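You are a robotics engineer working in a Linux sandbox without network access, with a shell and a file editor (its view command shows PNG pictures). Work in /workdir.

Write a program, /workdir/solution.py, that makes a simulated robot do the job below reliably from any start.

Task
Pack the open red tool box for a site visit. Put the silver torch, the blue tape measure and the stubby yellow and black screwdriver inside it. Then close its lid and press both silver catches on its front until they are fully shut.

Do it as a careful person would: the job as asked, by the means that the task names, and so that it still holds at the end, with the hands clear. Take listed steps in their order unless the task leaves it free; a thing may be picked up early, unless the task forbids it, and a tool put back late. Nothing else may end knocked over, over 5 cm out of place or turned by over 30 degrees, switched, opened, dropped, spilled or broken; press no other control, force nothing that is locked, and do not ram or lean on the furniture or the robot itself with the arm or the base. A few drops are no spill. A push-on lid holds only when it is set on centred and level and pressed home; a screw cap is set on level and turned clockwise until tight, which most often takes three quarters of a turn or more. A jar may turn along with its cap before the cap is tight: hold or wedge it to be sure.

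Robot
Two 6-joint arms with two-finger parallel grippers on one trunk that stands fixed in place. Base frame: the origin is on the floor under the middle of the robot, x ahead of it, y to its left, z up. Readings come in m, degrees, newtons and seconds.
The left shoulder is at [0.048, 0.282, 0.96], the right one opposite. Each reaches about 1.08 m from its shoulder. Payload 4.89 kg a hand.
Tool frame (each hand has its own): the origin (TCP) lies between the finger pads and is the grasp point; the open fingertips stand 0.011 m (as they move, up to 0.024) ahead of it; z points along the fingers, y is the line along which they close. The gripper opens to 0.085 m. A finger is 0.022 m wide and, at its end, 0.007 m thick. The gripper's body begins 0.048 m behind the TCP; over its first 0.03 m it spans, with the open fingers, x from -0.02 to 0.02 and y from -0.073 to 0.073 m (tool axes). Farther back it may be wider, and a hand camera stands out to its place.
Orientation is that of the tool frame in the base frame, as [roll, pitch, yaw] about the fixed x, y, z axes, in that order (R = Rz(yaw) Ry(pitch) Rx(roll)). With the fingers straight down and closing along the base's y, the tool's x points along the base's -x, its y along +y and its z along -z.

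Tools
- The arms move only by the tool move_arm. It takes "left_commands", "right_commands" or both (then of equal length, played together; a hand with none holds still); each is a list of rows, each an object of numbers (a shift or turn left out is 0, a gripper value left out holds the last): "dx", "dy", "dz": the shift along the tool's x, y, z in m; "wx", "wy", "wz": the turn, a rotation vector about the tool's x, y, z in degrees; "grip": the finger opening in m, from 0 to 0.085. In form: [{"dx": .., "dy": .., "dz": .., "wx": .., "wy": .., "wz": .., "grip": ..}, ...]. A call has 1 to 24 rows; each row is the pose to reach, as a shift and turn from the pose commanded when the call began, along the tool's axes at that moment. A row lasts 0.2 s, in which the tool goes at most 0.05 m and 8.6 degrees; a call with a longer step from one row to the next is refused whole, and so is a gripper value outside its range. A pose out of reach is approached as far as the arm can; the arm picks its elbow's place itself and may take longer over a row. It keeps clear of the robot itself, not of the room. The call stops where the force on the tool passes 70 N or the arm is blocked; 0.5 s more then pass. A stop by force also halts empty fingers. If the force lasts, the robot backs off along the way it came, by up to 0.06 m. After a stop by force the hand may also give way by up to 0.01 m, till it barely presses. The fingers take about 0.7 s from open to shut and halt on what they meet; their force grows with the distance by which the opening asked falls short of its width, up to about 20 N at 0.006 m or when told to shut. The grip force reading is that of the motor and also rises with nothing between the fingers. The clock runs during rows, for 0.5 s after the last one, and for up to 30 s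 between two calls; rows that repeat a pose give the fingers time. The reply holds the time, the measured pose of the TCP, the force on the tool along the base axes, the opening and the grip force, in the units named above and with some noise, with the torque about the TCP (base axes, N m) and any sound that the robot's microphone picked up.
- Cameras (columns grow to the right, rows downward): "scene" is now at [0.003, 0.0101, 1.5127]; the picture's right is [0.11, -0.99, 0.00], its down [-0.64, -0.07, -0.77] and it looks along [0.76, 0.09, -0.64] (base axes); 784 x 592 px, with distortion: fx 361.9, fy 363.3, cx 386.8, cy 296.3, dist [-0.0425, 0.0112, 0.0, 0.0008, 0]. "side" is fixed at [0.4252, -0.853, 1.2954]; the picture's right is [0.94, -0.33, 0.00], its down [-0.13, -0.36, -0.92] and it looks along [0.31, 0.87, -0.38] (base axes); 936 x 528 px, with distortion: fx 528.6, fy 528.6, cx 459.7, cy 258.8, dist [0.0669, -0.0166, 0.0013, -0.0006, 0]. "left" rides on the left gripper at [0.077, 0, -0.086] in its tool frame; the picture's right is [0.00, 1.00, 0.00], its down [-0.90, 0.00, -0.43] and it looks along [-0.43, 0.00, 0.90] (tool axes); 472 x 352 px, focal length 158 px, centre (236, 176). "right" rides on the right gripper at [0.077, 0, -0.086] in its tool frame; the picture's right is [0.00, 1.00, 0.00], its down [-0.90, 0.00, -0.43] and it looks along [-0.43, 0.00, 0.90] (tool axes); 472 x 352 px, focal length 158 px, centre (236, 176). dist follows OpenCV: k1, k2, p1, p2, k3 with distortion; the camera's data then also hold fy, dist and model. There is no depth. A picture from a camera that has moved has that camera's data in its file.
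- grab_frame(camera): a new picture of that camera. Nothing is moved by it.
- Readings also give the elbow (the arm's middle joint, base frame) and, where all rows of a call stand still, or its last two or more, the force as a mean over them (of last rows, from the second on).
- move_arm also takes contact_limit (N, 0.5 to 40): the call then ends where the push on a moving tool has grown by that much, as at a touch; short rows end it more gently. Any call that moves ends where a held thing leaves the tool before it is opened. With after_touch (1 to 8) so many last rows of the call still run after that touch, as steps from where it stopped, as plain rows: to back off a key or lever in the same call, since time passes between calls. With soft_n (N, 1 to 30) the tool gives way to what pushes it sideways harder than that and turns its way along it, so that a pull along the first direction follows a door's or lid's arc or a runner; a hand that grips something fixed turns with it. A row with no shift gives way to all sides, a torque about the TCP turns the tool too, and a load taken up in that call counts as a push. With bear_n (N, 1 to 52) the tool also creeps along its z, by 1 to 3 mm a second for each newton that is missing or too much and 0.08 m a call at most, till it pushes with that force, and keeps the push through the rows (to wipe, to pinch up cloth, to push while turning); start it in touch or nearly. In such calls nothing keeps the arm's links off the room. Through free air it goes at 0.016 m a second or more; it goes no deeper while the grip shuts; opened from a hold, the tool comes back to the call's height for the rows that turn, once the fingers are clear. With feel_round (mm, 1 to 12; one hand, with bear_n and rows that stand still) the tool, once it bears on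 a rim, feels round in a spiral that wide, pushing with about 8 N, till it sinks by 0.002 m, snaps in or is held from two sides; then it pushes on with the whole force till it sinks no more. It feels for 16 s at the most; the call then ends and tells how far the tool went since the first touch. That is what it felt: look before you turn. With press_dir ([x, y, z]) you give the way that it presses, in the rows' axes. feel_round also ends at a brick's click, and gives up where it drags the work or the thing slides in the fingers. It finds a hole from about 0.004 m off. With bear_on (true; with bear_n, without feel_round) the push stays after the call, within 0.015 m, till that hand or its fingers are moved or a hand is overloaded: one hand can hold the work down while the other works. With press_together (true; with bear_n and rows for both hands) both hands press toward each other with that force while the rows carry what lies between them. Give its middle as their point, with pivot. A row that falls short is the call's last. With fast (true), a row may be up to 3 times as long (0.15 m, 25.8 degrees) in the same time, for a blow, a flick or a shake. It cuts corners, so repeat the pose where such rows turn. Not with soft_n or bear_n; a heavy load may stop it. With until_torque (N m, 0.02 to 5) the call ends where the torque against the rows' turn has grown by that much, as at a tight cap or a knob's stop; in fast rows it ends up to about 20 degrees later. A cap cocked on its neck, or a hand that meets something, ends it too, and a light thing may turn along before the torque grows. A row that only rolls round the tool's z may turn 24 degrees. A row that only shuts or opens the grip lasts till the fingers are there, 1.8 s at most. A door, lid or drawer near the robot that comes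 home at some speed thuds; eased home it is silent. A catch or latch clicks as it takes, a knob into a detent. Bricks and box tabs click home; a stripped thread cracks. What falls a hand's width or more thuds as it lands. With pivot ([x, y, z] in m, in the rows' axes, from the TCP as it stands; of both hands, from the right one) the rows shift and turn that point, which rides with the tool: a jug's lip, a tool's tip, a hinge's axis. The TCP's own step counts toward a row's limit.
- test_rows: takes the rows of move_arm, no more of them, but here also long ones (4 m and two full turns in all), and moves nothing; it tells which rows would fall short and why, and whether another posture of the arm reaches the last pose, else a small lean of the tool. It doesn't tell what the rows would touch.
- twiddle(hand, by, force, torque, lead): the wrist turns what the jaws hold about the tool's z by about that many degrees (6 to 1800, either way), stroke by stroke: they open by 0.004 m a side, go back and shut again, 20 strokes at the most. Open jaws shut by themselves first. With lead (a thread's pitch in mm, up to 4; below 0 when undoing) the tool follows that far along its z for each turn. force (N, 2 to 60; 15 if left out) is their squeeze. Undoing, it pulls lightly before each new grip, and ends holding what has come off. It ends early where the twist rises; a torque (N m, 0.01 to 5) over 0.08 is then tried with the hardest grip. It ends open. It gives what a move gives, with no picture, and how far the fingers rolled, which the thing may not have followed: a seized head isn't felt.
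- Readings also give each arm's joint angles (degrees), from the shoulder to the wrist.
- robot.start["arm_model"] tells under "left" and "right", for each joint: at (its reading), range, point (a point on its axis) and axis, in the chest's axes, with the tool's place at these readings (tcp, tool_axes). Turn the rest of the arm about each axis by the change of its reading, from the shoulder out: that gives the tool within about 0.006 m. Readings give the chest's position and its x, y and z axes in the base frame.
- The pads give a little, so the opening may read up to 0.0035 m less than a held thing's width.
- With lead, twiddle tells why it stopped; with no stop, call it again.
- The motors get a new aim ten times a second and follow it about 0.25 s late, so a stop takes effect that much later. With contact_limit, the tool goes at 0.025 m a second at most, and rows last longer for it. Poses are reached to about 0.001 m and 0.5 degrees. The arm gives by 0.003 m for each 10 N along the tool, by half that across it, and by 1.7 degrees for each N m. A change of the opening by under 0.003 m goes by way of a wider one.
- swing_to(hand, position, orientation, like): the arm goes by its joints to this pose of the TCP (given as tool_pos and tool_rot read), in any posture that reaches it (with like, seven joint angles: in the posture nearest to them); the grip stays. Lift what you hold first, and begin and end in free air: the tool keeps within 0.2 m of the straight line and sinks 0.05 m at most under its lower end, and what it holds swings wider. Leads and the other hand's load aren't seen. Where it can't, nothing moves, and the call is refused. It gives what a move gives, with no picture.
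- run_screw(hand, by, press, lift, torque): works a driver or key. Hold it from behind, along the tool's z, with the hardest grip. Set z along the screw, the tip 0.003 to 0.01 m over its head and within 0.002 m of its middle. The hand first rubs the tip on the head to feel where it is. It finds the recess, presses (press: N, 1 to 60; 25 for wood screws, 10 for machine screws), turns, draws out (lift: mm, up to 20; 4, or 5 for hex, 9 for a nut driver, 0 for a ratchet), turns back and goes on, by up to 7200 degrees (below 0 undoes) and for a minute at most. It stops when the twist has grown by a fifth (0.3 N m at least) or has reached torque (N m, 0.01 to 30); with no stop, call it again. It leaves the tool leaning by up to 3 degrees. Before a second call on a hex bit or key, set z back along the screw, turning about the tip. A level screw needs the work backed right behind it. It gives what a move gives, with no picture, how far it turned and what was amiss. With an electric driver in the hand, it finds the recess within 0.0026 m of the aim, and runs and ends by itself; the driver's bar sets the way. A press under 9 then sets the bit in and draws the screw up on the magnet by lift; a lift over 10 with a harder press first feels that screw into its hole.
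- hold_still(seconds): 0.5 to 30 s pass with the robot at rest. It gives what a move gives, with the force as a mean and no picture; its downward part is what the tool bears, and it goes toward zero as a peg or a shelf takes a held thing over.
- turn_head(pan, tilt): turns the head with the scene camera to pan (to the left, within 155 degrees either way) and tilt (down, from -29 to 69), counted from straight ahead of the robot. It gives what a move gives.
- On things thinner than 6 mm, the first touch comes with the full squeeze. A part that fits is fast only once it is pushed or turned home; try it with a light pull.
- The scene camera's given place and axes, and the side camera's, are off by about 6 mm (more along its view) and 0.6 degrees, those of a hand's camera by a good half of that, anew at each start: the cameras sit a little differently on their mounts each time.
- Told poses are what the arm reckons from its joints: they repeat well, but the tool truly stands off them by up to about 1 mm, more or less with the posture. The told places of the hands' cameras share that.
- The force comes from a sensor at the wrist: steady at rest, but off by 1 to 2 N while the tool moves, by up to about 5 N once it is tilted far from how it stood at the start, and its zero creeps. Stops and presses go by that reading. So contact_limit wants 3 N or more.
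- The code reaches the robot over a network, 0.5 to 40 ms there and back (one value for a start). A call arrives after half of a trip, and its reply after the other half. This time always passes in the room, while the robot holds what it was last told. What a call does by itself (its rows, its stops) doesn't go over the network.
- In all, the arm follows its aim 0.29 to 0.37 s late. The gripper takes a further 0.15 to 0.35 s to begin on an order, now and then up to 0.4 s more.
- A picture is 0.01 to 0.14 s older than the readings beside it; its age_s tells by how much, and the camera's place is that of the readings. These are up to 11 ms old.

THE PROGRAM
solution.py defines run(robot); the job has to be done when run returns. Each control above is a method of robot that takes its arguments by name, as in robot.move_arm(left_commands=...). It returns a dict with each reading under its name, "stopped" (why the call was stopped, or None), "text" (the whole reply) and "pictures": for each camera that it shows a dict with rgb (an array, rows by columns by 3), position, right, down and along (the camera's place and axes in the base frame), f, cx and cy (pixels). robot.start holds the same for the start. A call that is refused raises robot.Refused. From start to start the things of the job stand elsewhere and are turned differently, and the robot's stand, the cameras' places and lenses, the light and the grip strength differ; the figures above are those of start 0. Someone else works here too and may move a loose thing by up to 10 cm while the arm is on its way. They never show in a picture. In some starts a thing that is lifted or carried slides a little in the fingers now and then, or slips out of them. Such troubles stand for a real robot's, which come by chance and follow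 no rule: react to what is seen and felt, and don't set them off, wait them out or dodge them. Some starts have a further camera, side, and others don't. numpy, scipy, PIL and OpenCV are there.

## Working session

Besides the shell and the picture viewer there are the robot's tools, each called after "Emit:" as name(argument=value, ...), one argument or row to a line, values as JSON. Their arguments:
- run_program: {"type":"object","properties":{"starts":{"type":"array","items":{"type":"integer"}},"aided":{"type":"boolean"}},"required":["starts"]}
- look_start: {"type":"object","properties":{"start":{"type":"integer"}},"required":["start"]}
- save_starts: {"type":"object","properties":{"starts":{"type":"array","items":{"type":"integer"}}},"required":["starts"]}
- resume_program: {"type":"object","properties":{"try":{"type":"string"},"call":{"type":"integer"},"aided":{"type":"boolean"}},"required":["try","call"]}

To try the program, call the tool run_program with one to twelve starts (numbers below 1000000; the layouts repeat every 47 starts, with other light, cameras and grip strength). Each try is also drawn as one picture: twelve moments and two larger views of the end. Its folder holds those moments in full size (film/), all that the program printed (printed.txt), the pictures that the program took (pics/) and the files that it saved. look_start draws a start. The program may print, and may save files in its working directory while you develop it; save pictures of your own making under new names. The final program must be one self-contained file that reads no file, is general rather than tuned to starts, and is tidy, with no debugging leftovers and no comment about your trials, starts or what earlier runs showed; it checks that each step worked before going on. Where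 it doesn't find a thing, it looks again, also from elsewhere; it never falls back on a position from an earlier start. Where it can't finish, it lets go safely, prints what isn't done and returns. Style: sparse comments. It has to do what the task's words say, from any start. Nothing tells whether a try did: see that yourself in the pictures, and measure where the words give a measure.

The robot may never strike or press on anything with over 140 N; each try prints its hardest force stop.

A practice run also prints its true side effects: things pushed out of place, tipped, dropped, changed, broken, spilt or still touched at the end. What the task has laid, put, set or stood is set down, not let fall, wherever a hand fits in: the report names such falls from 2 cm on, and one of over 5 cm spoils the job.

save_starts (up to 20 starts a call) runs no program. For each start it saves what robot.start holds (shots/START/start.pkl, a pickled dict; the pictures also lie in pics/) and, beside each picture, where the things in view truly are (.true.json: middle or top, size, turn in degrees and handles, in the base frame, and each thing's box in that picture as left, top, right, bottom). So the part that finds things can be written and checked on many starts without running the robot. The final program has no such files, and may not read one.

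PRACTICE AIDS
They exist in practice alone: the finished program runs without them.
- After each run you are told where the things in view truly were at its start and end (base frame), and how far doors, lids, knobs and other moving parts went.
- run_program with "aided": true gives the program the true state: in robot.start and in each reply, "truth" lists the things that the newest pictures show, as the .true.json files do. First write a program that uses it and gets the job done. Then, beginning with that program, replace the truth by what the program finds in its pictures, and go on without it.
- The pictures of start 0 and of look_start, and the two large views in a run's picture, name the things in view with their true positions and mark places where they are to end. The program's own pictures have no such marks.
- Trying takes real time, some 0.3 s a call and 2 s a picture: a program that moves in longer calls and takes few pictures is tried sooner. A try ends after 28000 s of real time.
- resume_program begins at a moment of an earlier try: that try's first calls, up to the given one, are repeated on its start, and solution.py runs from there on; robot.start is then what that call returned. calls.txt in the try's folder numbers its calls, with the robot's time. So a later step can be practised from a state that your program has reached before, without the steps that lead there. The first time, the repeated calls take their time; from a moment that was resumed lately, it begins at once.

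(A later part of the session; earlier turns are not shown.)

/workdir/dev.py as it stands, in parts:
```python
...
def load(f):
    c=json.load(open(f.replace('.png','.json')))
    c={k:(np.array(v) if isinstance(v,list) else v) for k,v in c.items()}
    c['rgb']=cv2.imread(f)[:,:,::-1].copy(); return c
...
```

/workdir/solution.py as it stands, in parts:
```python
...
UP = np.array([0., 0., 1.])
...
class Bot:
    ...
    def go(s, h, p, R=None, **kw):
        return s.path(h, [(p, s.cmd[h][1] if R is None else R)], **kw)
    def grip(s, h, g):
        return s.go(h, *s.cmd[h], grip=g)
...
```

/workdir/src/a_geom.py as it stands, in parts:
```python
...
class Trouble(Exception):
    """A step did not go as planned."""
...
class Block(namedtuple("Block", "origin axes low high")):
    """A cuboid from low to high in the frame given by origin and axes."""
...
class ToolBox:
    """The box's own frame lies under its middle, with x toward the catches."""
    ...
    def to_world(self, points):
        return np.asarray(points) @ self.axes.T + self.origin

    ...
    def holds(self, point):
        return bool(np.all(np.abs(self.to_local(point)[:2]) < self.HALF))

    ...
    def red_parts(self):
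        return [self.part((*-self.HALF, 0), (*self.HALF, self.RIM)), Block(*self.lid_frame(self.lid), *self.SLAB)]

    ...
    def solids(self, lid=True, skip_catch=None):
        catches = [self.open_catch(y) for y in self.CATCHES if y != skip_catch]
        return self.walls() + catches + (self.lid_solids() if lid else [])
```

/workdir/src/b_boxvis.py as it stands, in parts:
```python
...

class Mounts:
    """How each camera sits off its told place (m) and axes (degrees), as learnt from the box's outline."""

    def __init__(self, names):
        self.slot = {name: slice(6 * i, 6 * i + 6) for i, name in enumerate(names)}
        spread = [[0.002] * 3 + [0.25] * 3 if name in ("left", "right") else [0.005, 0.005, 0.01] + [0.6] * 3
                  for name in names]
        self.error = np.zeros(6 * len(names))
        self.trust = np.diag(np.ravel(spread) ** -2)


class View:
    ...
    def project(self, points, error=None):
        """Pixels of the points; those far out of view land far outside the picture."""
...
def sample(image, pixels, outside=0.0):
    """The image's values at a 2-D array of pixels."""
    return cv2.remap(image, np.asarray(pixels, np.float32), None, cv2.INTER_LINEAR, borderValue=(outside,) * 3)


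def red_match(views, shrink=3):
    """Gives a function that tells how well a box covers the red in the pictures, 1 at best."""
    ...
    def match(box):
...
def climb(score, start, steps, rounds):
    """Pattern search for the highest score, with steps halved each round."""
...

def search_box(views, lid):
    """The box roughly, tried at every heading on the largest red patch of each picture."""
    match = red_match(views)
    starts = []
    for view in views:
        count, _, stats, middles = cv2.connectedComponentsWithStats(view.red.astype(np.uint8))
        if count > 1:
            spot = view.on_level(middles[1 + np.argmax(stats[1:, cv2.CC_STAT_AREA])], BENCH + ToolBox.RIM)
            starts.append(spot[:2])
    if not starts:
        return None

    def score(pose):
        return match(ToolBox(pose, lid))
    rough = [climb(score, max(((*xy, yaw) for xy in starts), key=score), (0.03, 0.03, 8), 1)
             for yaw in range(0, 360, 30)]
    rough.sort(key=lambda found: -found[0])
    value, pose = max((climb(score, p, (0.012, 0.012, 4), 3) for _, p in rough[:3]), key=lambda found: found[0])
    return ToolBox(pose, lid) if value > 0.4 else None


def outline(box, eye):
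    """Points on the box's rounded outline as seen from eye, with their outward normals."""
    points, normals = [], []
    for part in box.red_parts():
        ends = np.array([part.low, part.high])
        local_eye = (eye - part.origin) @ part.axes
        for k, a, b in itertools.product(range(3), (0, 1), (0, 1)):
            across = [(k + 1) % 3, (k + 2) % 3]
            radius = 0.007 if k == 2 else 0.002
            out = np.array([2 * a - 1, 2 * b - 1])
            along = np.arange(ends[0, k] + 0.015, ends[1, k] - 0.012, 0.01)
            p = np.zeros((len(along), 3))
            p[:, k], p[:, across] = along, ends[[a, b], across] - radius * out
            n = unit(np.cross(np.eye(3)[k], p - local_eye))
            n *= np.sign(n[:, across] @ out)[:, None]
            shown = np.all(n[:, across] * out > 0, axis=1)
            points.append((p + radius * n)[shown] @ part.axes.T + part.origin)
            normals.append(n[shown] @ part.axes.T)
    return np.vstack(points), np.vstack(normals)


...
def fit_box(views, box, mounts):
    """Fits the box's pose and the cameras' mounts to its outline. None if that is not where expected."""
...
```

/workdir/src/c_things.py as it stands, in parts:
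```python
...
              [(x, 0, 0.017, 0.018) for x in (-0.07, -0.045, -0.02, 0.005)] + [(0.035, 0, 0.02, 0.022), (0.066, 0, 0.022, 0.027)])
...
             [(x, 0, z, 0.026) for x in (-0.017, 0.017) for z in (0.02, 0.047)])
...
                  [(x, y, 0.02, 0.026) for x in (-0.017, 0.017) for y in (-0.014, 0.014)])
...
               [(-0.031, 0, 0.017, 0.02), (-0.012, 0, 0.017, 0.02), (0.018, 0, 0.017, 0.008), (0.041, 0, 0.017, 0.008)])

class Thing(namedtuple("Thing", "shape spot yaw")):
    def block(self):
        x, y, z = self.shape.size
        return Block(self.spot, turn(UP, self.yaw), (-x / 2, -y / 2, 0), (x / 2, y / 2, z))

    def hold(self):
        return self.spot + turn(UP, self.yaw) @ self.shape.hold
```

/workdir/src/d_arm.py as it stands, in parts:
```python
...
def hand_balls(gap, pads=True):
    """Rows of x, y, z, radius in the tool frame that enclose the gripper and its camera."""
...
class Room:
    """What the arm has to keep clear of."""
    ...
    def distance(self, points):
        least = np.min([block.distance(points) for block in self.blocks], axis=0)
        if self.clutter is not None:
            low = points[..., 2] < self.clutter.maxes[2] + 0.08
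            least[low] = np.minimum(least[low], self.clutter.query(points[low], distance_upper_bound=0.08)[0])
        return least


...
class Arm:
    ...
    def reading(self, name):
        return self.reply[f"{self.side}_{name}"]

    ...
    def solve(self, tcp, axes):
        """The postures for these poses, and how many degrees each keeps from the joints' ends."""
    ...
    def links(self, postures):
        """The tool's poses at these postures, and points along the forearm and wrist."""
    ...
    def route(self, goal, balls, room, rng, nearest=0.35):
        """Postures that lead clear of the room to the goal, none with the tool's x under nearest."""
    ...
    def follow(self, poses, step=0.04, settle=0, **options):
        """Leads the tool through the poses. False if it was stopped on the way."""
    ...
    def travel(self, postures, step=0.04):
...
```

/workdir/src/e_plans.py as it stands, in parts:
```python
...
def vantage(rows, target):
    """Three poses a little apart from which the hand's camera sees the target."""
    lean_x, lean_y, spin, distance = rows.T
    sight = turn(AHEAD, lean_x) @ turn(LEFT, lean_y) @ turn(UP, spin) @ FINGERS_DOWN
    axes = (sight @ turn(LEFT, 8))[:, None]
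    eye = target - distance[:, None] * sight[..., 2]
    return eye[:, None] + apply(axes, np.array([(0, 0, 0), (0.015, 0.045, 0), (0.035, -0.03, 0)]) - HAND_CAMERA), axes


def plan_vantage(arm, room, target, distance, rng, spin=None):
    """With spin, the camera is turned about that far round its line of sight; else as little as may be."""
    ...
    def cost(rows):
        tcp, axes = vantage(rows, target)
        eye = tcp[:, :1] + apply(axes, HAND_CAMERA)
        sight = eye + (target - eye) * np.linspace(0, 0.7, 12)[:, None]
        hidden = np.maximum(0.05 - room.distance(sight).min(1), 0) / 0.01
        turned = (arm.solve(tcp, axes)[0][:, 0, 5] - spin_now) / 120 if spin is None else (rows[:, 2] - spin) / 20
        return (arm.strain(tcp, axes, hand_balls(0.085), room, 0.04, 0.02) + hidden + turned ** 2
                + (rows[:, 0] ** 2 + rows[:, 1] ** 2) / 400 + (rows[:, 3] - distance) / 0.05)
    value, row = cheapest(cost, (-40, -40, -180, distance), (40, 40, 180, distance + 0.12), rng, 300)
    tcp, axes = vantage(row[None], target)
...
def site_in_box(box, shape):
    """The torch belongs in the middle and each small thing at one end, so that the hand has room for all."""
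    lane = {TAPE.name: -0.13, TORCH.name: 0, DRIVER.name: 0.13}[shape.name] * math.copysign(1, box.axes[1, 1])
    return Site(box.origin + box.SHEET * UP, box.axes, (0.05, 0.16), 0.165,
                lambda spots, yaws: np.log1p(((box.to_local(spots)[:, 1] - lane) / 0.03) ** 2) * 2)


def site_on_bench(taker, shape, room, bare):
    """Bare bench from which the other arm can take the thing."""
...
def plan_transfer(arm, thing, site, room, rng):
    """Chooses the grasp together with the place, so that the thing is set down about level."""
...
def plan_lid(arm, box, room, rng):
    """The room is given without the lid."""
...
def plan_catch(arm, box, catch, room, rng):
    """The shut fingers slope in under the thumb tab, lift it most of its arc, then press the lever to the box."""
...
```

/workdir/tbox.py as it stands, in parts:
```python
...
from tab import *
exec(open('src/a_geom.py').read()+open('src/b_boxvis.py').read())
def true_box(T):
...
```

```bash
cd /workdir && export OMP_NUM_THREADS=1 && cat > src/c2_bench.py <<'E'
def plan_view(low, high, cell, z):
    """A grid of points at height z; rows run along x and columns along y."""
    x, y = np.meshgrid(np.arange(low[0], high[0], cell), np.arange(low[1], high[1], cell), indexing="ij")
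    return np.stack([x, y, np.full(x.shape, z)], -1)


def bench_edge(view):
    """The x at which the light bench top begins."""
    points = plan_view((0.35, -0.7), (0.8, 0.7), 0.004, BENCH)
    level = np.percentile(sample(view.rgb, view.project(points))[..., 2], 60, axis=1)
    return points[8 + np.argmax(np.convolve(level, np.repeat((1, -1), 8), "valid")), 0, 0]


E
cat > src/f_job.py <<'E'
# ---------------------------------------------------------------- the job

class Job:
    def __init__(self, robot):
        self.robot = robot
        self.arms = [Arm(robot, "left"), Arm(robot, "right")]
        self.mounts = Mounts()
        self.rng = np.random.default_rng(0)
        self.box = None
        self.edge = None
        self.things = {}
        self.clutter = np.zeros((0, 3))
        self.shut_catches = set()

    def other(self, arm):
        return self.arms[arm is self.arms[0]]

    def is_packed(self, name):
        return name in self.things and self.box.holds(self.things[name].spot)

    def not_done(self):
        left = [f"pack the {name}" for name in SHAPES if not self.is_packed(name)]
        left += ["close the lid"] * (self.box is None or self.box.lid > 0)
        return left + [f"shut catch {i + 1}" for i, y in enumerate(ToolBox.CATCHES) if y not in self.shut_catches]

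    # Moving about

    def room(self, arm, without=None, **parts):
        idle = self.other(arm)
        blocks = [Block(*idle.links(idle.rest)[:2], (-0.08, -0.08, -0.32), (0.11, 0.08, 0.025))]
        blocks += [thing.block() for name, thing in self.things.items() if name != without]
        return Room(blocks + self.box.solids(**parts), self.clutter)

    def park(self, arm):
        if np.abs(arm.solve(*arm.pose)[0] - arm.rest).max() > 3:
            arm.travel(arm.route(arm.rest, hand_balls(arm.gap), self.room(arm), self.rng))

    def reach(self, arm, pose):
        self.park(self.other(arm))
        arm.travel(arm.route(arm.solve(*pose)[0], hand_balls(arm.gap), self.room(arm), self.rng))

    def best_plan(self, what, planner):
        (cost, plan), arm = min(((planner(arm), arm) for arm in self.arms), key=lambda option: option[0][0])
        if cost >= Arm.BARRED:
            raise Trouble(f"found no safe way to {what}")
        return arm, plan

    # Looking

    def view(self, camera):
        return View(camera, self.robot.grab_frame(camera=camera)["pictures"][camera], self.mounts)

    def close_views(self, target, distance, count=3, spin=None):
        arm, poses = self.best_plan("look there", lambda arm: plan_vantage(arm, self.room(arm), target, distance, self.rng, spin))
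        self.reach(arm, poses[0])
        if arm.gap < 0.08:
            arm.grip(0.085)
        views = [self.view(arm.side)]
        for pose in poses[1:count]:
            arm.go(*pose, settle=1)
            views.append(self.view(arm.side))
        return views

    def box_has_moved(self, views):
        """Finds the box anew in the pictures."""
        before, box = self.box, None
        if before is not None and red_match(views)(before) > 0.5:
            box = fit_box(views, before, self.mounts)
        if box is None:
            rough = search_box(views)
            box = rough and fit_box(views, rough, self.mounts)
        if box is None:
            raise Trouble("the tool box is not in sight")
        self.box = box
        return before is None or box.lid != before.lid or np.abs((box.pose - before.pose) / (0.005, 0.005, 1.5)).max() > 1

    def note_clutter(self, views):
        points = np.vstack([self.clutter, raised_points(views)])
        known = Room(self.box.red_parts() + self.box.solids() + [thing.block() for thing in self.things.values()], [])
        self.clutter = points[known.distance(points) > 0.025]

    def survey(self, views):
        self.box_has_moved(views)
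        self.edge = self.edge or bench_edge(views[0])
        for name in SHAPES:
            found = find_things(views, name, self.box, (self.edge, -0.85), (1.05, 0.85))
            if found:
                self.things[name] = found[0][1]

    def inspect(self, name):
        spot = self.things[name].spot
        views = self.close_views(spot, 0.32)
        found = find_things(views, name, self.box, spot[:2] - 0.15, spot[:2] + 0.15)
        self.things[name] = found[0][1]
        self.box_has_moved([self.view("scene"), views[-1]])
        self.note_clutter(views)
        return self.things[name]

    # Packing

    def choose_transfer(self, thing):
        """Into the box if that is easy; else first to a spot on the bench for the other arm."""
        shape = thing.shape
        site = site_in_box(self.box, shape)
        rooms = {arm: self.room(arm, without=shape.name) for arm in self.arms}
        options = []
        nearer, farther = sorted(self.arms, key=lambda arm: np.linalg.norm(arm.base - thing.spot))
        for arm in (nearer, farther):
            cost, plan = plan_transfer(arm, thing, site, rooms[arm], self.rng)
            options.append((cost, arm, plan))
            if cost < 7:
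                return arm, plan
        bare = bare_bench([self.view("scene"), self.view(farther.side)], self.edge)
        for arm in (nearer,):
            taker = self.other(arm)
            first, plan = plan_transfer(arm, thing, site_on_bench(taker, shape, rooms[taker], bare), rooms[arm], self.rng)
            second, _ = plan_transfer(taker, plan.placed, site, rooms[taker], self.rng)
            options.append((first + second + 5, arm, plan))
        cost, arm, plan = min(options, key=lambda option: option[0])
        if cost >= Arm.BARRED:
            raise Trouble(f"found no safe way to move the {shape.name}")
        return arm, plan

    def pick_up(self, arm, thing, plan):
        name = thing.shape.name
        arm.grip(plan.gap)
        self.reach(arm, plan.above)
        found = find_things([self.view(arm.side)], name, self.box, thing.spot[:2] - 0.02, thing.spot[:2] + 0.02)
        shift = found[0][1].hold() - thing.hold() if found else UP
        if np.linalg.norm(shift) > 0.012 or abs(sin(found[0][1].yaw - thing.yaw)) > 0.2:
            raise Trouble(f"the {name} has moved")
        tcp, axes = plan.grasp
        if not arm.go(tcp + shift, axes, step=0.005, contact_limit=6) and np.linalg.norm(arm.pose[0] - tcp - shift) > 0.004:
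            arm.go(*plan.above)
            raise Trouble(f"the fingers met something above the {name}")
        arm.grip(0)
        if abs(arm.gap - thing.shape.width) > 0.008:
            arm.grip(plan.gap)
            arm.go(*plan.above)
            raise Trouble(f"the grip missed the {name}")
        arm.go(*plan.above, step=0.02)

    def set_down(self, arm, name, plan, over, place):
        def holding():
            if arm.gap < 0.012:
                raise Trouble(f"the {name} slipped out")
        holding()
        balls = np.vstack([hand_balls(arm.gap), plan.load])
        arm.travel(arm.route(arm.solve(*over)[0], balls, self.room(arm, without=name), self.rng, self.edge + 0.06), 0.03)
        if self.box_has_moved([self.view("scene"), self.view(arm.side)]):
            raise Trouble("the tool box has moved")
        tcp, axes = place
        rise = (over[0] - tcp) / (over[0] - tcp)[2]
        if arm.go(tcp + 0.025 * rise, axes, step=0.01, contact_limit=7):
            arm.go(tcp - 0.01 * rise, axes, step=0.0025, contact_limit=5)
        if 0.008 < arm.pose[0][2] - tcp[2] < 0.05:
            arm.go(tcp, axes, step=0.0025, contact_limit=6)
        holding()
        if arm.pose[0][2] - tcp[2] > 0.04:
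            arm.go(*over, step=0.02)
            raise Trouble(f"the {name} met something on its way down")
        arm.grip(plan.release)
        arm.go(*over, step=0.03, settle=1)

    def move_on(self, name):
        thing = self.inspect(name)
        if self.is_packed(name):
            return
        arm, plan = self.choose_transfer(thing)
        self.pick_up(arm, thing, plan)
        try:
            self.set_down(arm, name, plan, plan.over, plan.place)
            self.things[name] = plan.placed
        except Trouble:
            arm.grip(0)
            self.set_down(arm, name, plan, plan.above, plan.grasp)
            raise

    def pack(self):
        setbacks = dict.fromkeys(SHAPES, 0)
        for _ in range(16):
            loose = [name for name in SHAPES if not self.is_packed(name)]
            if not loose:
                return
            name = min(loose, key=setbacks.get)
            try:
                self.move_on(name)
            except Trouble as trouble:
                print(trouble)
                setbacks[name] += 1
        raise Trouble("gave up packing")

    # Closing

    def measure_box(self, target):
        views = self.close_views(target, 0.3)
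        self.box_has_moved(views + [self.view("scene")])
        self.note_clutter(views)
        return views

    def close_lid(self):
        arm, plan = self.best_plan("close the lid", lambda arm: plan_lid(arm, self.box, self.room(arm, lid=False), self.rng))
        arm.grip(plan.gap + 0.02)
        self.reach(arm, plan.ready)
        if self.box_has_moved([self.view("scene"), self.view(arm.side)]):
            raise Trouble("the tool box has moved")
        if not arm.go(*plan.swing[0], step=0.005, contact_limit=5):
            arm.go(*plan.ready)
            raise Trouble("the fingers met the lid")
        arm.grip(plan.gap)
        if arm.follow(plan.swing[1:]):
            arm.follow(plan.land, contact_limit=6)
        arm.go(*plan.leave, step=0.01)
        self.box = ToolBox(self.box.pose, 0)
        self.measure_box(self.box.to_world((0.1, 0, 0.06)))
        if self.box.lid > 0:
            raise Trouble("the lid is still open")

    def shut_catch(self, y):
        arm, plan = self.best_plan("shut a catch", lambda arm: plan_catch(arm, self.box, y, self.room(arm, skip_catch=y), self.rng))
        arm.grip(0)
        self.reach(arm, plan.ready)
        if self.box_has_moved([self.view("scene"), self.view(arm.side)]):
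            raise Trouble("the tool box has moved")
        arm.heard = ""
        if arm.follow(plan.lift, step=0.005, contact_limit=5):
            arm.go(plan.home[0] + 0.003 * self.box.axes[:, 0], plan.home[1], step=0.001, contact_limit=4)
        arm.follow(plan.leave, step=0.02)
        if "click" not in arm.heard:
            raise Trouble("the catch did not click")
        self.shut_catches.add(y)

    def persist(self, step, *arguments):
        for _ in range(3):
            try:
                return step(*arguments)
            except Trouble as trouble:
                print(trouble)
        return step(*arguments)

    def do(self):
        self.survey([View(name, self.robot.start["pictures"][name], self.mounts) for name in CAMERAS])
        self.pack()
        self.measure_box(self.box.to_world((0, 0, 0.04)))
        self.persist(self.close_lid)
        for y in ToolBox.CATCHES:
            self.persist(self.shut_catch, y)


def run(robot):
    job = Job(robot)
    try:
        job.do()
    except (Trouble, robot.Refused) as trouble:
        print(trouble)
    for arm in job.arms:
        job.park(arm)
    print("Not done: " + ", ".join(job.not_done()) if job.not_done() else "Done.")
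E
python3 - <<'E'
p='src/b_boxvis.py'; s=open(p).read()
s=s.replace('''    def __init__(self, names):
        self.slot = {name: slice(6 * i, 6 * i + 6) for i, name in enumerate(names)}
        spread = [[0.002] * 3 + [0.25] * 3 if name in ("left", "right") else [0.005, 0.005, 0.01] + [0.6] * 3
                  for name in names]
        self.error = np.zeros(6 * len(names))
''','''    def __init__(self):
        self.slot = {name: slice(6 * i, 6 * i + 6) for i, name in enumerate(CAMERAS)}
        spread = [[0.005, 0.005, 0.01] + [0.6] * 3 if name == "scene" else [0.002] * 3 + [0.25] * 3 for name in CAMERAS]
        self.error = np.zeros(6 * len(CAMERAS))
''')
s=s.replace('''class Mounts:''','''CAMERAS = ("scene", "left", "right")


class Mounts:''')
s=s.replace("def search_box(views, lid):","def search_box(views):").replace('''"""The box roughly, tried at every heading on''','''"""The box roughly, tried open and shut at every heading on''')
i=s.index('    def score(pose):\n        return match(ToolBox(pose, lid))'); j=s.index('def outline')
s=s[:i].rstrip()+'''
    found = []
    for lid in (ToolBox.LID_OPEN, 0):
        def score(pose):
            return match(ToolBox(pose, lid))
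        rough = [climb(score, max(((*xy, yaw) for xy in starts), key=score), (0.03, 0.03, 8), 1)
                 for yaw in range(0, 360, 30)]
        rough.sort(key=lambda trial: -trial[0])
        found += [(*climb(score, pose, (0.012, 0.012, 4), 3), lid) for _, pose in rough[:3]]
    value, pose, lid = max(found, key=lambda trial: trial[0])
    period = 360 if lid else 180
    pose[2] -= period * round((pose[2] - yaw) / period)
    return ToolBox(pose, lid) if value > 0.4 else None


'''+s[j:]
s=s.replace("def search_box(views):","def search_box(views, yaw):").replace('''largest red patch of each picture."""''','''largest red patch of each picture.

    A shut box looks alike from front and back, so it is taken to face the way nearer to yaw.
    """''')
open(p,'w').write(s)
p='src/f_job.py'; s=open(p).read()
s=s.replace("search_box(views)","search_box(views, before.pose[2] if before else 180)")
open(p,'w').write(s)
p='src/e_plans.py'; s=open(p).read()
s=s.replace("[(0, 0, 0), (0.015, 0.045, 0), (0.035, -0.03, 0)]","[(0, 0, 0), (0.015, 0.05, 0), (0.045, -0.025, 0)]")
s=s.replace("+ (rows[:, 3] - distance) / 0.05)","+ (rows[:, 3] - distance) / 0.05\n                + np.linalg.norm(target - arm.pose[0]) / 0.2)")
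open(p,'w').write(s)
E
cat > src/z_stub.py <<'E'

def find_things(views, name, box, low, high):
    t=TRUTH[{'screwdriver':'stubby screwdriver'}.get(name,name)]
    sh=SHAPES[name][-1 if t.get('tilt',0)>45 else 0]
    return [(1.0,Thing(sh,np.array([*t['centre'][:2],BENCH]),t['yaw']))]
def raised_points(views): return np.zeros((0,3))
def bare_bench(views, edge):
    b=ToolBox(_true_box())
    return lambda p: np.minimum(np.minimum(p[...,0]-edge-0.03,0.86-p[...,0]),b.red_parts()[0].distance(p))
E
cat > src/z_dev.py <<'E'

import pickle as _pk, time as _tm
TRUTH={}; _PICS=[]; _F=open('log.txt','w'); _T0=_tm.time()
np.set_printoptions(precision=1,suppress=True,linewidth=200)
def _log(*a): print(f'{_tm.time()-_T0:.0f}',*a,file=_F,flush=True)
def _upd(r):
    for t in r.get('truth') or []: TRUTH[t['name']]=t
def _true_box():
    T=TRUTH
    a=np.array(T['left tool box catch']['pivot']);b=np.array(T['right tool box catch']['pivot']);h=np.array(T['tool box lid']['pivot'])
    f=(a+b)/2-h; l=b-a; yaw=np.degrees(np.angle(complex(*f[:2])+complex(*l[:2])*-1j))
    c=(a+b)/2*0.103/0.212+h*0.109/0.212
    return np.array([c[0],c[1],yaw])
def _view(self,camera):
    import sys
    r=self.robot.grab_frame(camera=camera); _upd(r)
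    who=[]; f=sys._getframe(1)
    while f: who.append(f.f_code.co_name); f=f.f_back
    _PICS.append(dict(cam=camera,who=who[:6],truth=dict(TRUTH),gaps=[a.gap for a in self.arms],mounts=self.mounts.error.copy(),box=self.box and (self.box.pose,self.box.lid),
        things={k:(t.shape.size,t.spot,t.yaw) for k,t in self.things.items()},clutter=self.clutter.astype(np.float16)))
    _pk.dump(_PICS,open('meta.pkl','wb'))
    return View(camera,r['pictures'][camera],self.mounts)
Job.view=_view
def _wrap(owner,name,after=None,before=None):
    f=getattr(owner,name) if owner else globals()[name]
    def g(*a,**k):
        if before: before(*a,**k)
        r=f(*a,**k)
        if after: after(r,*a,**k)
        return r
    if owner: setattr(owner,name,g)
    else: globals()[name]=g
def _sent(r,arm,rows,**k):
    _upd(arm.reply); T=TRUTH
    st=[T[n].get('now') for n in ('tool box lid','left tool box catch','right tool box catch') if n in T]
    _log('  mv',arm.side[0],len(rows),k.get('contact_limit',''),rows[0].get('grip',''),'t',round(arm.reply['clock']),np.round(arm.pose[0]*1e3),'gap',round(arm.gap*1e3,1),'F',arm.reading('ft_force'),st,arm.reply.get('heard',''),arm.reply['stopped'] or '')
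_wrap(Arm,'send',_sent)
def _boxed(r,job,views,*a):
    p=job.box.pose
    if TRUTH: t=_true_box(); e=np.r_[(p-t)[:2]*1e3,(p[2]-t[2]+180)%360-180]
    else: e=''
    _log('box',[v.name[0] for v in views],p*(1e3,1e3,1),job.box.lid,'err',e,'moved',r,'pic',len(_PICS))
_wrap(Job,'box_has_moved',_boxed)
for _n in ('plan_transfer','plan_lid','plan_catch','plan_vantage'):
    _wrap(None,_n,lambda r,arm,*a,_n=_n,**k:_log(_n,arm.side,round(r[0],1)))
_wrap(Arm,'route',lambda r,*a,**k:_log('route',len(r),r[-1]))
for _n in ('move_on','close_lid','shut_catch'):
    _wrap(Job,_n,None,lambda job,*a,_n=_n:_log('==',_n,*a))
def _found(r,views,name,*a,**k):
    t=TRUTH.get({'screwdriver':'stubby screwdriver'}.get(name,name))
    _log('find',name,[v.name[0] for v in views],'pic',len(_PICS),[(round(float(s),2),th.shape.size[2],np.round(th.spot[:2]*1e3).tolist(),round(float(th.yaw))) for s,th in r[:2]],t and (t['centre'],t['yaw'],t.get('tilt')))
_wrap(None,'find_things',_found)
_ti=Trouble.__init__
def _tr(self,*a): _ti(self,*a); _log('TROUBLE',*a)
Trouble.__init__=_tr
_wrap(Job,'do',None,lambda job:_upd(job.robot.start))
E
cat > build.py <<'E'
import sys
parts=['a_geom','b_boxvis','c_things','c2_bench','d_arm','e_plans','f_job']
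def src(extra=()): return ''.join(open(f'/workdir/src/{n}.py').read() for n in parts+['z_'+e for e in extra])
if __name__=='__main__':
    s=src(sys.argv[1:]); compile(s,'solution.py','exec'); open('/workdir/solution.py','w').write(s); print(len(s.splitlines()),'lines')
E
python3 - <<'E'
p='src/c_things.py'; s=open(p).read()
s=s.replace('''

class Thing(''','''SHAPES = {TORCH.name: [TORCH], TAPE.name: [TAPE, TAPE_FLAT], DRIVER.name: [DRIVER]}


class Thing(''')
open(p,'w').write(s)
E
python3 build.py stub dev; sed -n 1,25p src/c_things.py; python3 - <<'E'
import pickle,build
exec(build.src())
print([round(float(bench_edge(View('scene',pickle.load(open(f'shots/{s}/start.pkl','rb'))['pictures']['scene'],Mounts()))),3) for s in range(34)])
E
```

```text
1077 lines
# ---------------------------------------------------------------- the loose things

# In a thing's own frame x runs along it and z up from the bench.
# hold: where it is gripped; width: between the fingers there; roll: how far the hand may lean round x;
# balls: rows of x, y, z, radius that enclose it.
Shape = namedtuple("Shape", "name size hold width roll balls")
TORCH = Shape("torch", (0.167, 0.044, 0.044), (-0.002, 0, 0.018), 0.029, 22,
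              [(x, 0, 0.017, 0.018) for x in (-0.07, -0.045, -0.02, 0.005)] + [(0.035, 0, 0.02, 0.022), (0.066, 0, 0.022, 0.027)])
TAPE = Shape("tape measure", (0.072, 0.032, 0.067), (0, 0, 0.04), 0.032, 8,
             [(x, 0, z, 0.026) for x in (-0.017, 0.017) for z in (0.02, 0.047)])
TAPE_FLAT = Shape("tape measure", (0.072, 0.067, 0.032), (0, 0, 0.016), 0.067, 8,
                  [(x, y, 0.02, 0.026) for x in (-0.017, 0.017) for y in (-0.014, 0.014)])
DRIVER = Shape("screwdriver", (0.095, 0.036, 0.033), (-0.023, 0, 0.0165), 0.034, 22,
               [(-0.031, 0, 0.017, 0.02), (-0.012, 0, 0.017, 0.02), (0.018, 0, 0.017, 0.008), (0.041, 0, 0.017, 0.008)])
SHAPES = {TORCH.name: [TORCH], TAPE.name: [TAPE, TAPE_FLAT], DRIVER.name: [DRIVER]}


class Thing(namedtuple("Thing", "shape spot yaw")):
    def block(self):
        x, y, z = self.shape.size
        return Block(self.spot, turn(UP, self.yaw), (-x / 2, -y / 2, 0), (x / 2, y / 2, z))

    def hold(self):
        return self.spot + turn(UP, self.yaw) @ self.shape.hold

[0.606, 0.566, 0.614, 0.59, 0.658, 0.654, 0.622, 0.61, 0.614, 0.618, 0.614, 0.666, 0.658, 0.606, 0.606, 0.606, 0.642, 0.606, 0.598, 0.57, 0.614, 0.606, 0.554, 0.554, 0.606, 0.614, 0.65, 0.654, 0.57, 0.658, 0.602, 0.602, 0.658, 0.61]
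```

Emit:
run_program(
  starts=[0,1],
  aided=true,
)

```text
start 0: the program ran to its end; ended at 247 s after 115 calls; force stops 0; side effects: none; picture: runs/006_start0/film.png
truly, at the start (base frame, m): torch middle [0.788, -0.33, 0.732], turned 135.0 degrees; tool box middle [0.803, 0.0, 0.777], turned -90.0 degrees; tape measure middle [0.653, -0.279, 0.743], turned -44.0 degrees; stubby screwdriver middle [0.828, 0.489, 0.726], turned -60.0 degrees; tool box lid middle [0.954, 0.0, 0.942], turned to 105.0 degrees (shut 0.0, open 105.0); left tool box catch middle [0.667, 0.12, 0.812], turned to 70.0 degrees (shut 0.0, open 70.0); right tool box catch middle [0.667, -0.12, 0.812], turned to 70.0 degrees (shut 0.0, open 70.0)
truly, at the end (base frame, m): torch middle [0.813, 0.001, 0.736], turned 114.0 degrees; tool box middle [0.803, 0.0, 0.777], turned -90.0 degrees; tape measure middle [0.775, -0.126, 0.747], turned 41.0 degrees; stubby screwdriver middle [0.857, 0.13, 0.73], turned 48.0 degrees; tool box lid middle [0.809, 0.0, 0.859], turned to -0.0 degrees (shut 0.0, open 105.0); left tool box catch middle [0.692, 0.12, 0.843], turned to 0.0 degrees (shut 0.0, open 70.0); right tool box catch middle [0.692, -0.12, 0.843], turned to 0.0 degrees (shut 0.0, open 70.0)
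truly, parts that move: tool box lid turns from 0 (shut) to 105 (open) degrees: 105 at the start, -0 to 105 on the way, -0 at the end; left tool box catch turns from 0 (shut) to 70 (open) degrees: 70 at the start, -0 to 70 on the way, 0 at the end; right tool box catch turns from 0 (shut) to 70 (open) degrees: 70 at the start, -0 to 70 on the way, 0 at the end; vice handle turns from 0 (shut) to -360 (open) degrees: -0.7 at the start, -0.7 to -0.7 on the way, -0.7 at the end; sliding vice jaw slides from -78 (shut) to 32 (open) mm: 0 at the start, 0 to 0 on the way, 0 at the end; spindle collet turns from 0 (shut) to 360 (open) degrees: 0 at the start, 0 to 0 on the way, 0 at the end; emergency stop button slides from 0 (shut) to 8 (open) mm: 0 at the start, 0 to 0 on the way, 0 at the end; speed dial turns from 0 (shut) to 260 (open) degrees: 0 at the start, 0 to 0 on the way, 0 at the end
Done.

start 1: the program ran to its end; ended at 510 s after 267 calls; force stops 0; side effects: tool box tipped; torch on the floor; tool box was pushed out of place; tape measure is still touched; picture: runs/006_start1/film.png
truly, at the start (base frame, m): torch middle [0.704, -0.285, 0.732], turned -143.0 degrees; tool box middle [0.706, -0.001, 0.777], turned 174.0 degrees; tape measure middle [0.588, -0.315, 0.743], turned 94.0 degrees; stubby screwdriver middle [0.731, 0.545, 0.726], turned 117.0 degrees; tool box lid middle [0.691, -0.151, 0.942], turned to 105.0 degrees (shut 0.0, open 105.0); left tool box catch middle [0.838, 0.123, 0.812], turned to 70.0 degrees (shut 0.0, open 70.0); right tool box catch middle [0.599, 0.146, 0.812], turned to 70.0 degrees (shut 0.0, open 70.0)
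truly, at the end (base frame, m): torch middle [0.094, -0.426, 0.017], turned 131.0 degrees; tool box middle [0.692, -0.116, 0.835], turned 177.0 degrees; tape measure middle [0.534, -0.447, 1.169], turned -20.0 degrees; stubby screwdriver middle [0.574, -0.099, 0.735], turned 167.0 degrees; tool box lid middle [0.682, -0.327, 0.767], turned to 103.8 degrees (shut 0.0, open 105.0); left tool box catch middle [0.813, -0.099, 0.974], turned to 68.5 degrees (shut 0.0, open 70.0); right tool box catch middle [0.574, -0.088, 0.974], turned to 67.4 degrees (shut 0.0, open 70.0)
truly, parts that move: tool box lid turns from 0 (shut) to 105 (open) degrees: 105 at the start, 102.9 to 105 on the way, 103.8 at the end; left tool box catch turns from 0 (shut) to 70 (open) degrees: 70 at the start, 68.5 to 70 on the way, 68.5 at the end; right tool box catch turns from 0 (shut) to 70 (open) degrees: 70 at the start, 67.4 to 70 on the way, 67.4 at the end; vice handle turns from 0 (shut) to -360 (open) degrees: -0.7 at the start, -0.7 to -0.7 on the way, -0.7 at the end; emergency stop button slides from 0 (shut) to 8 (open) mm: 0 at the start, 0 to 0 on the way, 0 at the end; speed dial turns from 0 (shut) to 260 (open) degrees: 0 at the start, 0 to 0 on the way, 0 at the end; run switch turns from 0 (shut) to 70 (open) degrees: 0 at the start, 0 to 0 on the way, 0 at the end; spindle collet turns from 0 (shut) to 360 (open) degrees: 0 at the start, 0 to 0 on the way, 0 at the end
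no clear way for the right arm
found no safe way to move the tape measure
the tool box is not in sight
found no safe way to move the tape measure
no clear way for the right arm
found no safe way to move the tape measure
no clear way for the right arm
found no safe way to move the tape measure
the left arm did not arrive (None)
the tool box is not in sight
the right arm did not arrive (None)
the tool box is not in sight
the right arm did not arrive (None)
the tool box is not in sight
the right arm did not arrive (None)
gave up packing
Not done: pack the torch, pack the tape measure, shut catch 1, shut catch 2
```

```bash
cd /workdir && ls runs/006_start1 && head -90 runs/006_start1/log.txt | cut -c1-190
```

```text
calls.txt
film
film.png
log.txt
meta.pkl
pics
printed.txt
solution.py
0 box ['s', 'l', 'r'] [707.1  -9.1  84.4] 105 err [ 2.1 -0.8 -0.1] moved True pic 0
0 find torch ['s', 'l', 'r'] pic 0 [(1.0, 0.044, [704.0, -285.0], -143)] ([0.704, -0.285, 0.732], -143.0, 0)
0 find tape measure ['s', 'l', 'r'] pic 0 [(1.0, 0.067, [588.0, -315.0], 94)] ([0.588, -0.315, 0.743], 94.0, 1)
0 find screwdriver ['s', 'l', 'r'] pic 0 [(1.0, 0.033, [731.0, 545.0], 117)] ([0.731, 0.545, 0.726], 117.0, 0)
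0 == move_on torch
0 plan_vantage left 8.9
1 plan_vantage right 2.8
1 route 2 [20. -5. 90.  0.  0.  0.]
3   mv l 8   t 3 [ 532.  449. 1175.] gap 85.1 F [-0.5, -0.3, -0.1] [105.0, 70.0, 70.0]  
3 route 2 [-7.  34.1 75.2  7.2  7.4 33.1]
6   mv r 12   t 6 [ 753. -338.  931.] gap 85.1 F [-0.6, -0.1, -0.2] [105.0, 70.0, 70.0]  
8   mv r 3   t 7 [ 774. -292.  936.] gap 85.1 F [-0.2, 0.1, 0.1] [105.0, 70.0, 70.0]  
9   mv r 4   t 9 [ 703. -329.  939.] gap 85.1 F [-0.2, -0.5, -0.3] [105.0, 70.0, 70.0]  
9 find torch ['r', 'r', 'r'] pic 3 [(1.0, 0.044, [704.0, -285.0], -143)] ([0.704, -0.285, 0.732], -143.0, 0)
11 box ['s', 'r'] [707.5  -6.4  84.5] 105 err [2.5 1.8 0. ] moved False pic 4
12 plan_transfer right 120.8
13 plan_transfer left 182.1
19 plan_transfer right 0.9
21 plan_transfer left 0.3
24   mv r 3  0.055 t 17 [ 704. -329.  939.] gap 55.3 F [0.1, -0.3, -0.4] [105.0, 70.0, 70.0]  
24 route 3 [ -1.4  34.7  93.3   1.5   3.1 141.6]
27   mv r 15   t 20 [ 708. -290.  824.] gap 55.3 F [0.0, -0.1, -0.4] [105.0, 70.0, 70.0]  
28 find torch ['r'] pic 7 [(1.0, 0.044, [704.0, -285.0], -143)] ([0.704, -0.285, 0.732], -143.0, 0)
31   mv r 18 6  t 25 [ 706. -284.  739.] gap 55.3 F [-0.1, 0.2, -0.2] [105.0, 70.0, 70.0]  
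33   mv r 3  0.0 t 27 [ 706. -284.  739.] gap 29.7 F [-0.6, 0.1, 0.5] [105.0, 70.0, 70.0]  
35   mv r 5   t 28 [ 708. -289.  824.] gap 29.7 F [0.0, 0.0, -2.6] [105.0, 70.0, 70.0]  
37 TROUBLE no clear way for the right arm
39   mv r 3  0.0 t 32 [ 708. -289.  824.] gap 29.7 F [-0.1, 0.0, -2.1] [105.0, 70.0, 70.0]  
39 route 2 [ -1.4  34.7  93.3   1.5   3.1 141.6]
41   mv r 2   t 33 [ 708. -289.  824.] gap 29.7 F [0.0, -0.1, -2.4] [105.0, 70.0, 70.0]  
43 box ['s', 'r'] [708.1  -4.3  84.6] 105 err [3.1 3.9 0.1] moved False pic 9
46   mv r 6 7  t 36 [ 706. -286.  764.] gap 29.7 F [0.0, 0.4, -1.8] [105.0, 70.0, 70.0]  
50   mv r 15 5  t 39 [ 706. -284.  738.] gap 29.7 F [-0.4, 0.0, -2.0] [105.0, 70.0, 70.0]  stopped in row 14 (right hand): the force on the tool changed by as much as was asked; the commande
52   mv r 3  0.045 t 41 [ 706. -284.  738.] gap 44.8 F [-0.3, 0.1, -0.2] [105.0, 70.0, 70.0]  
53   mv r 4   t 42 [ 708. -289.  824.] gap 44.8 F [-0.1, 0.1, -0.3] [105.0, 70.0, 70.0]  
53 == move_on tape measure
53 plan_vantage left 8.0
53 plan_vantage right 2.2
53 route 2 [ -9.8  -3.1 115.2  -4.9   4.7 137.6]
55   mv r 9   t 45 [ 540. -347. 1005.] gap 44.8 F [0.2, 0.3, -0.3] [105.0, 70.0, 70.0]  
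57   mv r 3  0.085 t 47 [ 540. -347. 1005.] gap 84.7 F [0.1, 0.0, -0.3] [105.0, 70.0, 70.0]  
58   mv r 3   t 48 [ 580. -381. 1007.] gap 84.7 F [-0.3, 0.5, -0.8] [105.0, 70.0, 70.0]  
61   mv r 4   t 50 [ 563. -302. 1010.] gap 84.7 F [0.1, 0.4, -0.1] [105.0, 70.0, 70.0]  
61 find tape measure ['r', 'r', 'r'] pic 12 [(1.0, 0.067, [588.0, -315.0], 94)] ([0.588, -0.315, 0.743], 94.0, 1)
62 box ['s', 'r'] [706.9  -4.5  84.8] 105 err [1.9 3.7 0.3] moved False pic 13
63 plan_transfer right 237.3
64 plan_transfer left 184.3
69 plan_transfer right 119.3
70 plan_transfer left 0.7
70 TROUBLE found no safe way to move the tape measure
70 == move_on screwdriver
70 plan_vantage left 2.6
71 plan_vantage right 7.4
71 route 2 [-20.  -5.  90.   0.   0.   0.]
76   mv r 17   t 59 [ 531. -449. 1176.] gap 84.7 F [0.2, 0.0, -0.2] [105.0, 70.0, 70.0]  
76 route 2 [21.5 42.9 59.4  8.4  0.6 -0.8]
79   mv l 12   t 62 [793. 568. 933.] gap 85.1 F [-1.0, 0.2, 0.5] [105.0, 70.0, 70.0]  
80   mv l 3   t 64 [760. 608. 937.] gap 85.1 F [-0.8, 0.5, -0.2] [105.0, 70.0, 70.0]  
82   mv l 4   t 65 [762. 527. 940.] gap 85.1 F [-0.8, 0.0, -0.5] [105.0, 70.0, 70.0]  
83 find screwdriver ['l', 'l', 'l'] pic 18 [(1.0, 0.033, [731.0, 545.0], 117)] ([0.731, 0.545, 0.726], 117.0, 0)
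84 box ['s', 'l'] [707.   -4.3  84.7] 105 err [2.1 3.9 0.2] moved False pic 19
86 plan_transfer left 0.2
88   mv l 3  0.06 t 69 [762. 528. 940.] gap 60.5 F [-0.3, -0.1, -0.6] [105.0, 70.0, 70.0]  
88 route 2 [ 19.1  37.9  88.2  -0.    1.7 -97.9]
91   mv l 13   t 72 [742. 522. 822.] gap 60.5 F [0.2, -0.3, -0.1] [105.0, 70.0, 70.0]  
92 find screwdriver ['l'] pic 20 [(1.0, 0.033, [731.0, 545.0], 117)] ([0.731, 0.545, 0.726], 117.0, 0)
95   mv l 18 6  t 76 [742. 523. 738.] gap 60.5 F [-0.3, 0.0, -0.7] [105.0, 70.0, 70.0]  
97   mv l 3  0.0 t 78 [741. 523. 738.] gap 35.7 F [-0.5, -0.4, 0.0] [105.0, 70.0, 70.0]  
99   mv l 5   t 80 [742. 522. 823.] gap 35.7 F [-0.6, -0.2, -1.4] [105.0, 70.0, 70.0]  
99 route 3 [-25.9  31.3  85.1   0.1  -2.4 134.1]
104   mv l 24   t 85 [698. 156. 910.] gap 35.7 F [-0.4, -0.1, -1.8] [105.0, 70.0, 70.0]  
109   mv l 13   t 89 [599.  -2. 906.] gap 35.7 F [-0.3, -0.1, -2.1] [105.0, 70.0, 70.0]  
111 box ['s', 'l'] [707.   -5.2  84.7] 105 err [2.1 3.  0.2] moved False pic 22
118   mv l 15 7  t 95 [602.  -0. 766.] gap 35.7 F [-0.7, 0.1, -1.0] [105.0, 70.0, 70.0]  
123   mv l 14 5  t 98 [603.  -0. 742.] gap 35.7 F [-0.4, -0.4, 0.1] [105.0, 70.0, 70.0]  stopped in row 12 (left hand): the force on the tool changed by as much as was asked; the commanded p
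124   mv l 3  0.05 t 100 [603.  -0. 742.] gap 50.8 F [-0.4, -0.3, -0.5] [105.0, 70.0, 70.0]  
126   mv l 7   t 102 [601.  -3. 907.] gap 50.4 F [-0.6, -0.2, -1.0] [105.0, 70.0, 70.0]  
126 == move_on torch
126 plan_vantage left 5.8
126 plan_vantage right 2.7
126 route 2 [20. -5. 90.  0.  0.  0.]
131   mv l 24   t 108 [ 533.  448. 1176.] gap 50.4 F [0.4, -0.1, -0.6] [105.0, 70.0, 70.0]  
131 route 2 [-6.3 35.5 72.8  7.9  6.9 27. ]
135   mv r 12   t 111 [ 759. -334.  931.] gap 84.7 F [-0.2, -0.1, 0.1] [105.0, 70.0, 70.0]  
137   mv r 3   t 112 [ 775. -284.  936.] gap 84.7 F [-0.3, -0.5, 0.1] [105.0, 70.0, 70.0]  
139   mv r 4   t 113 [ 708. -330.  938.] gap 84.7 F [0.5, 0.2, -0.5] [105.0, 70.0, 70.0]  
140 find torch ['r', 'r', 'r'] pic 25 [(1.0, 0.044, [704.0, -285.0], -143)] ([0.704, -0.285, 0.732], -143.0, 0)
141 box ['s', 'r'] [706.6  -4.9  84.6] 105 err [1.7 3.3 0.1] moved False pic 26
142 plan_transfer right 132.4
143 plan_transfer left 182.1
```

View /workdir/runs/006_start1/film.png

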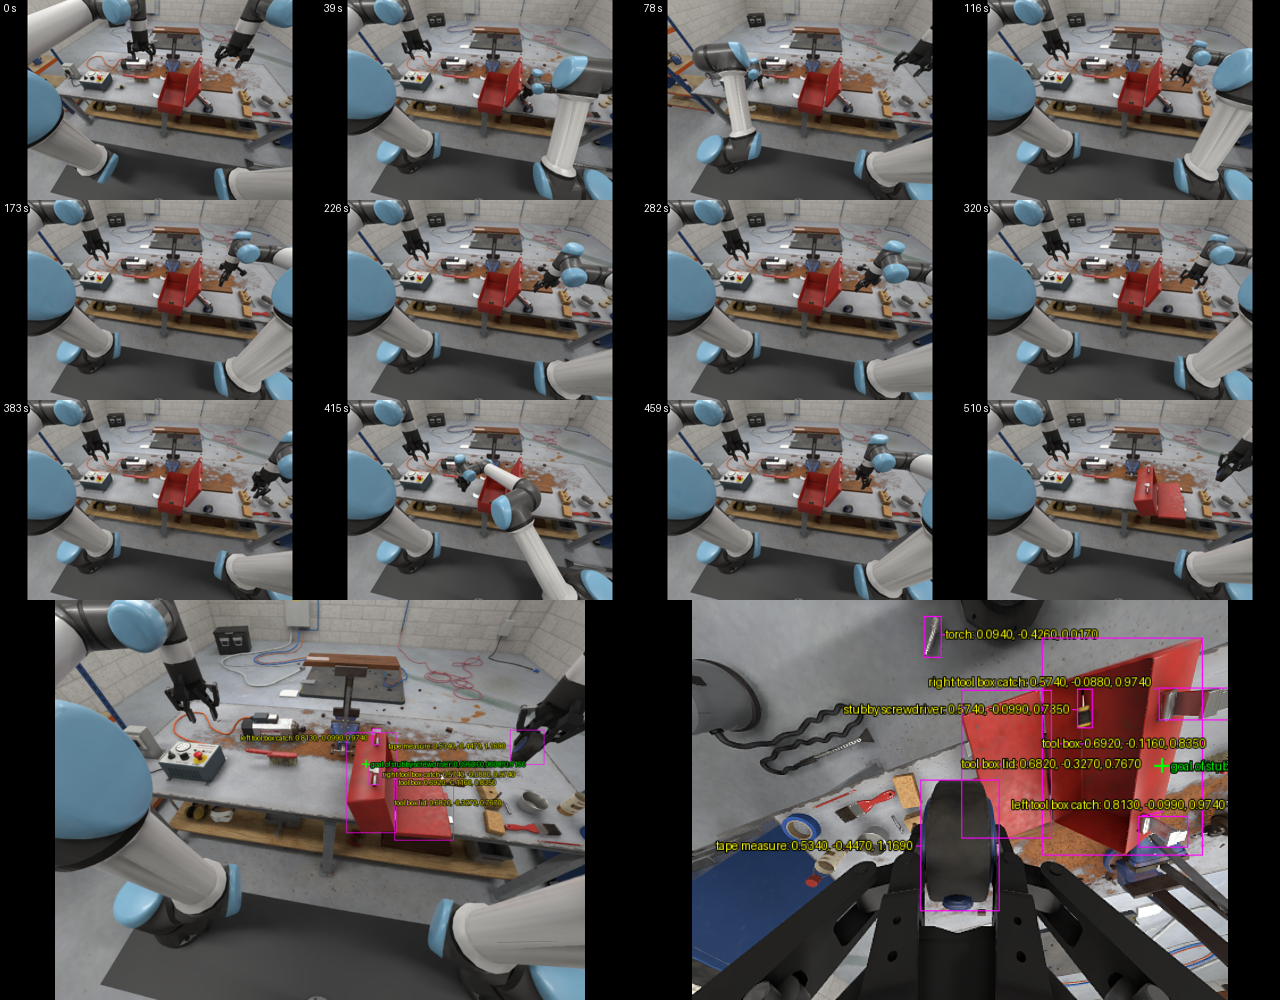

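```bash
cd /workdir && grep -n "TROUBLE\|thud" runs/006_start1/log.txt | cut -c1-120; awk 'NR>=168 && NR<=205' runs/006_start1/log.txt | cut -c1-150
```

```text
27:37 TROUBLE no clear way for the right arm
50:70 TROUBLE found no safe way to move the tape measure
103:181 TROUBLE the tool box is not in sight
127:234 TROUBLE found no safe way to move the tape measure
148:275 TROUBLE no clear way for the right arm
171:312 TROUBLE found no safe way to move the tape measure
196:363 TROUBLE the tool box is not in sight
198:366 TROUBLE no clear way for the right arm
205:378   mv r 3  0.085 t 278 [ 536. -352. 1004.] gap 85.1 F [0.4, 0.4, -0.4] [105.0, 70.0, 70.0] thud 
214:392 TROUBLE found no safe way to move the tape measure
232:418 TROUBLE the left arm did not arrive (None)
259:472 TROUBLE the tool box is not in sight
276:513 TROUBLE the right arm did not arrive (None)
302:570 TROUBLE the tool box is not in sight
318:611 TROUBLE the right arm did not arrive (None)
346:678 TROUBLE the tool box has moved
351:695 TROUBLE the tool box is not in sight
358:707 TROUBLE the right arm did not arrive (None)
359:707 TROUBLE gave up packing
307 plan_transfer left 181.5
311 plan_transfer right 119.1
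312 plan_transfer left 0.8
312 TROUBLE found no safe way to move the tape measure
312 == move_on torch
312 plan_vantage left 8.5
312 plan_vantage right 1.7
312 route 2 [ -8.   17.1 103.9  -4.2   8.2 137.7]
315   mv r 5   t 230 [ 656. -333.  932.] gap 84.7 F [-0.3, 0.6, -0.5] [105.0, 70.0, 70.0]  
317   mv r 3   t 231 [ 697. -366.  933.] gap 84.7 F [-0.8, 0.8, -0.3] [105.0, 70.0, 70.0]  
319   mv r 4   t 233 [ 678. -288.  942.] gap 84.7 F [0.0, 0.4, -0.4] [105.0, 70.0, 70.0]  
319 find torch ['r', 'r', 'r'] pic 57 [(1.0, 0.044, [704.0, -286.0], -143)] ([0.704, -0.286, 0.732], -143.0, 0)
320 box ['s', 'r'] [706.7  -6.1  84.6] 105 err [1.7 2.2 0.1] moved False pic 58
321 plan_transfer right 131.0
322 plan_transfer left 183.0
328 plan_transfer right 1.2
329 plan_transfer left 0.4
332   mv r 3  0.055 t 239 [ 678. -288.  942.] gap 54.9 F [0.0, 0.6, 0.0] [105.0, 70.0, 70.0]  
332 route 3 [ -0.   40.1  81.4  10.3   0.2 -37.5]
336   mv r 24   t 245 [ 724. -285.  824.] gap 54.9 F [-0.1, -0.4, -0.7] [105.0, 70.0, 70.0]  
337   mv r 1   t 246 [ 724. -285.  824.] gap 54.9 F [0.1, 0.1, -0.3] [105.0, 70.0, 70.0]  
338 find torch ['r'] pic 61 [(1.0, 0.044, [704.0, -286.0], -143)] ([0.704, -0.286, 0.732], -143.0, 0)
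341   mv r 17 6  t 250 [ 707. -284.  741.] gap 54.9 F [0.4, -0.1, 0.3] [105.0, 70.0, 70.0]  
344   mv r 3  0.0 t 252 [ 707. -284.  741.] gap 29.7 F [0.7, -0.1, 0.2] [105.0, 70.0, 70.0]  
346   mv r 5   t 254 [ 723. -286.  825.] gap 29.7 F [-0.4, -0.3, -2.3] [105.0, 70.0, 70.0]  
347 route 3 [ 41.1  65.4  36.1 -11.    3.6 131. ]
356   mv r 24   t 260 [ 730. -219. 1172.] gap 29.7 F [0.2, 1.0, -2.5] [105.0, 70.0, 70.0]  
361   mv r 23   t 266 [651. 294. 837.] gap 29.7 F [0.2, 0.8, -1.6] [105.0, 70.0, 70.0]  
363 TROUBLE the tool box is not in sight
365   mv r 3  0.0 t 267 [651. 294. 837.] gap 29.7 F [0.0, 0.3, -2.1] [105.0, 70.0, 70.0]  
366 TROUBLE no clear way for the right arm
366 == move_on tape measure
366 plan_vantage left 7.9
367 plan_vantage right 4.5
367 route 3 [-11.   -3.5 115.6  -4.9   5.6 131.1]
375   mv r 24   t 274 [ 591. -327. 1041.] gap 29.7 F [0.0, 0.5, -2.0] [105.0, 70.0, 70.0]  
376   mv r 3   t 275 [ 536. -352. 1004.] gap 29.7 F [0.2, 0.7, -2.2] [105.0, 70.0, 70.0]  
378   mv r 3  0.085 t 278 [ 536. -352. 1004.] gap 85.1 F [0.4, 0.4, -0.4] [105.0, 70.0, 70.0] thud 
```

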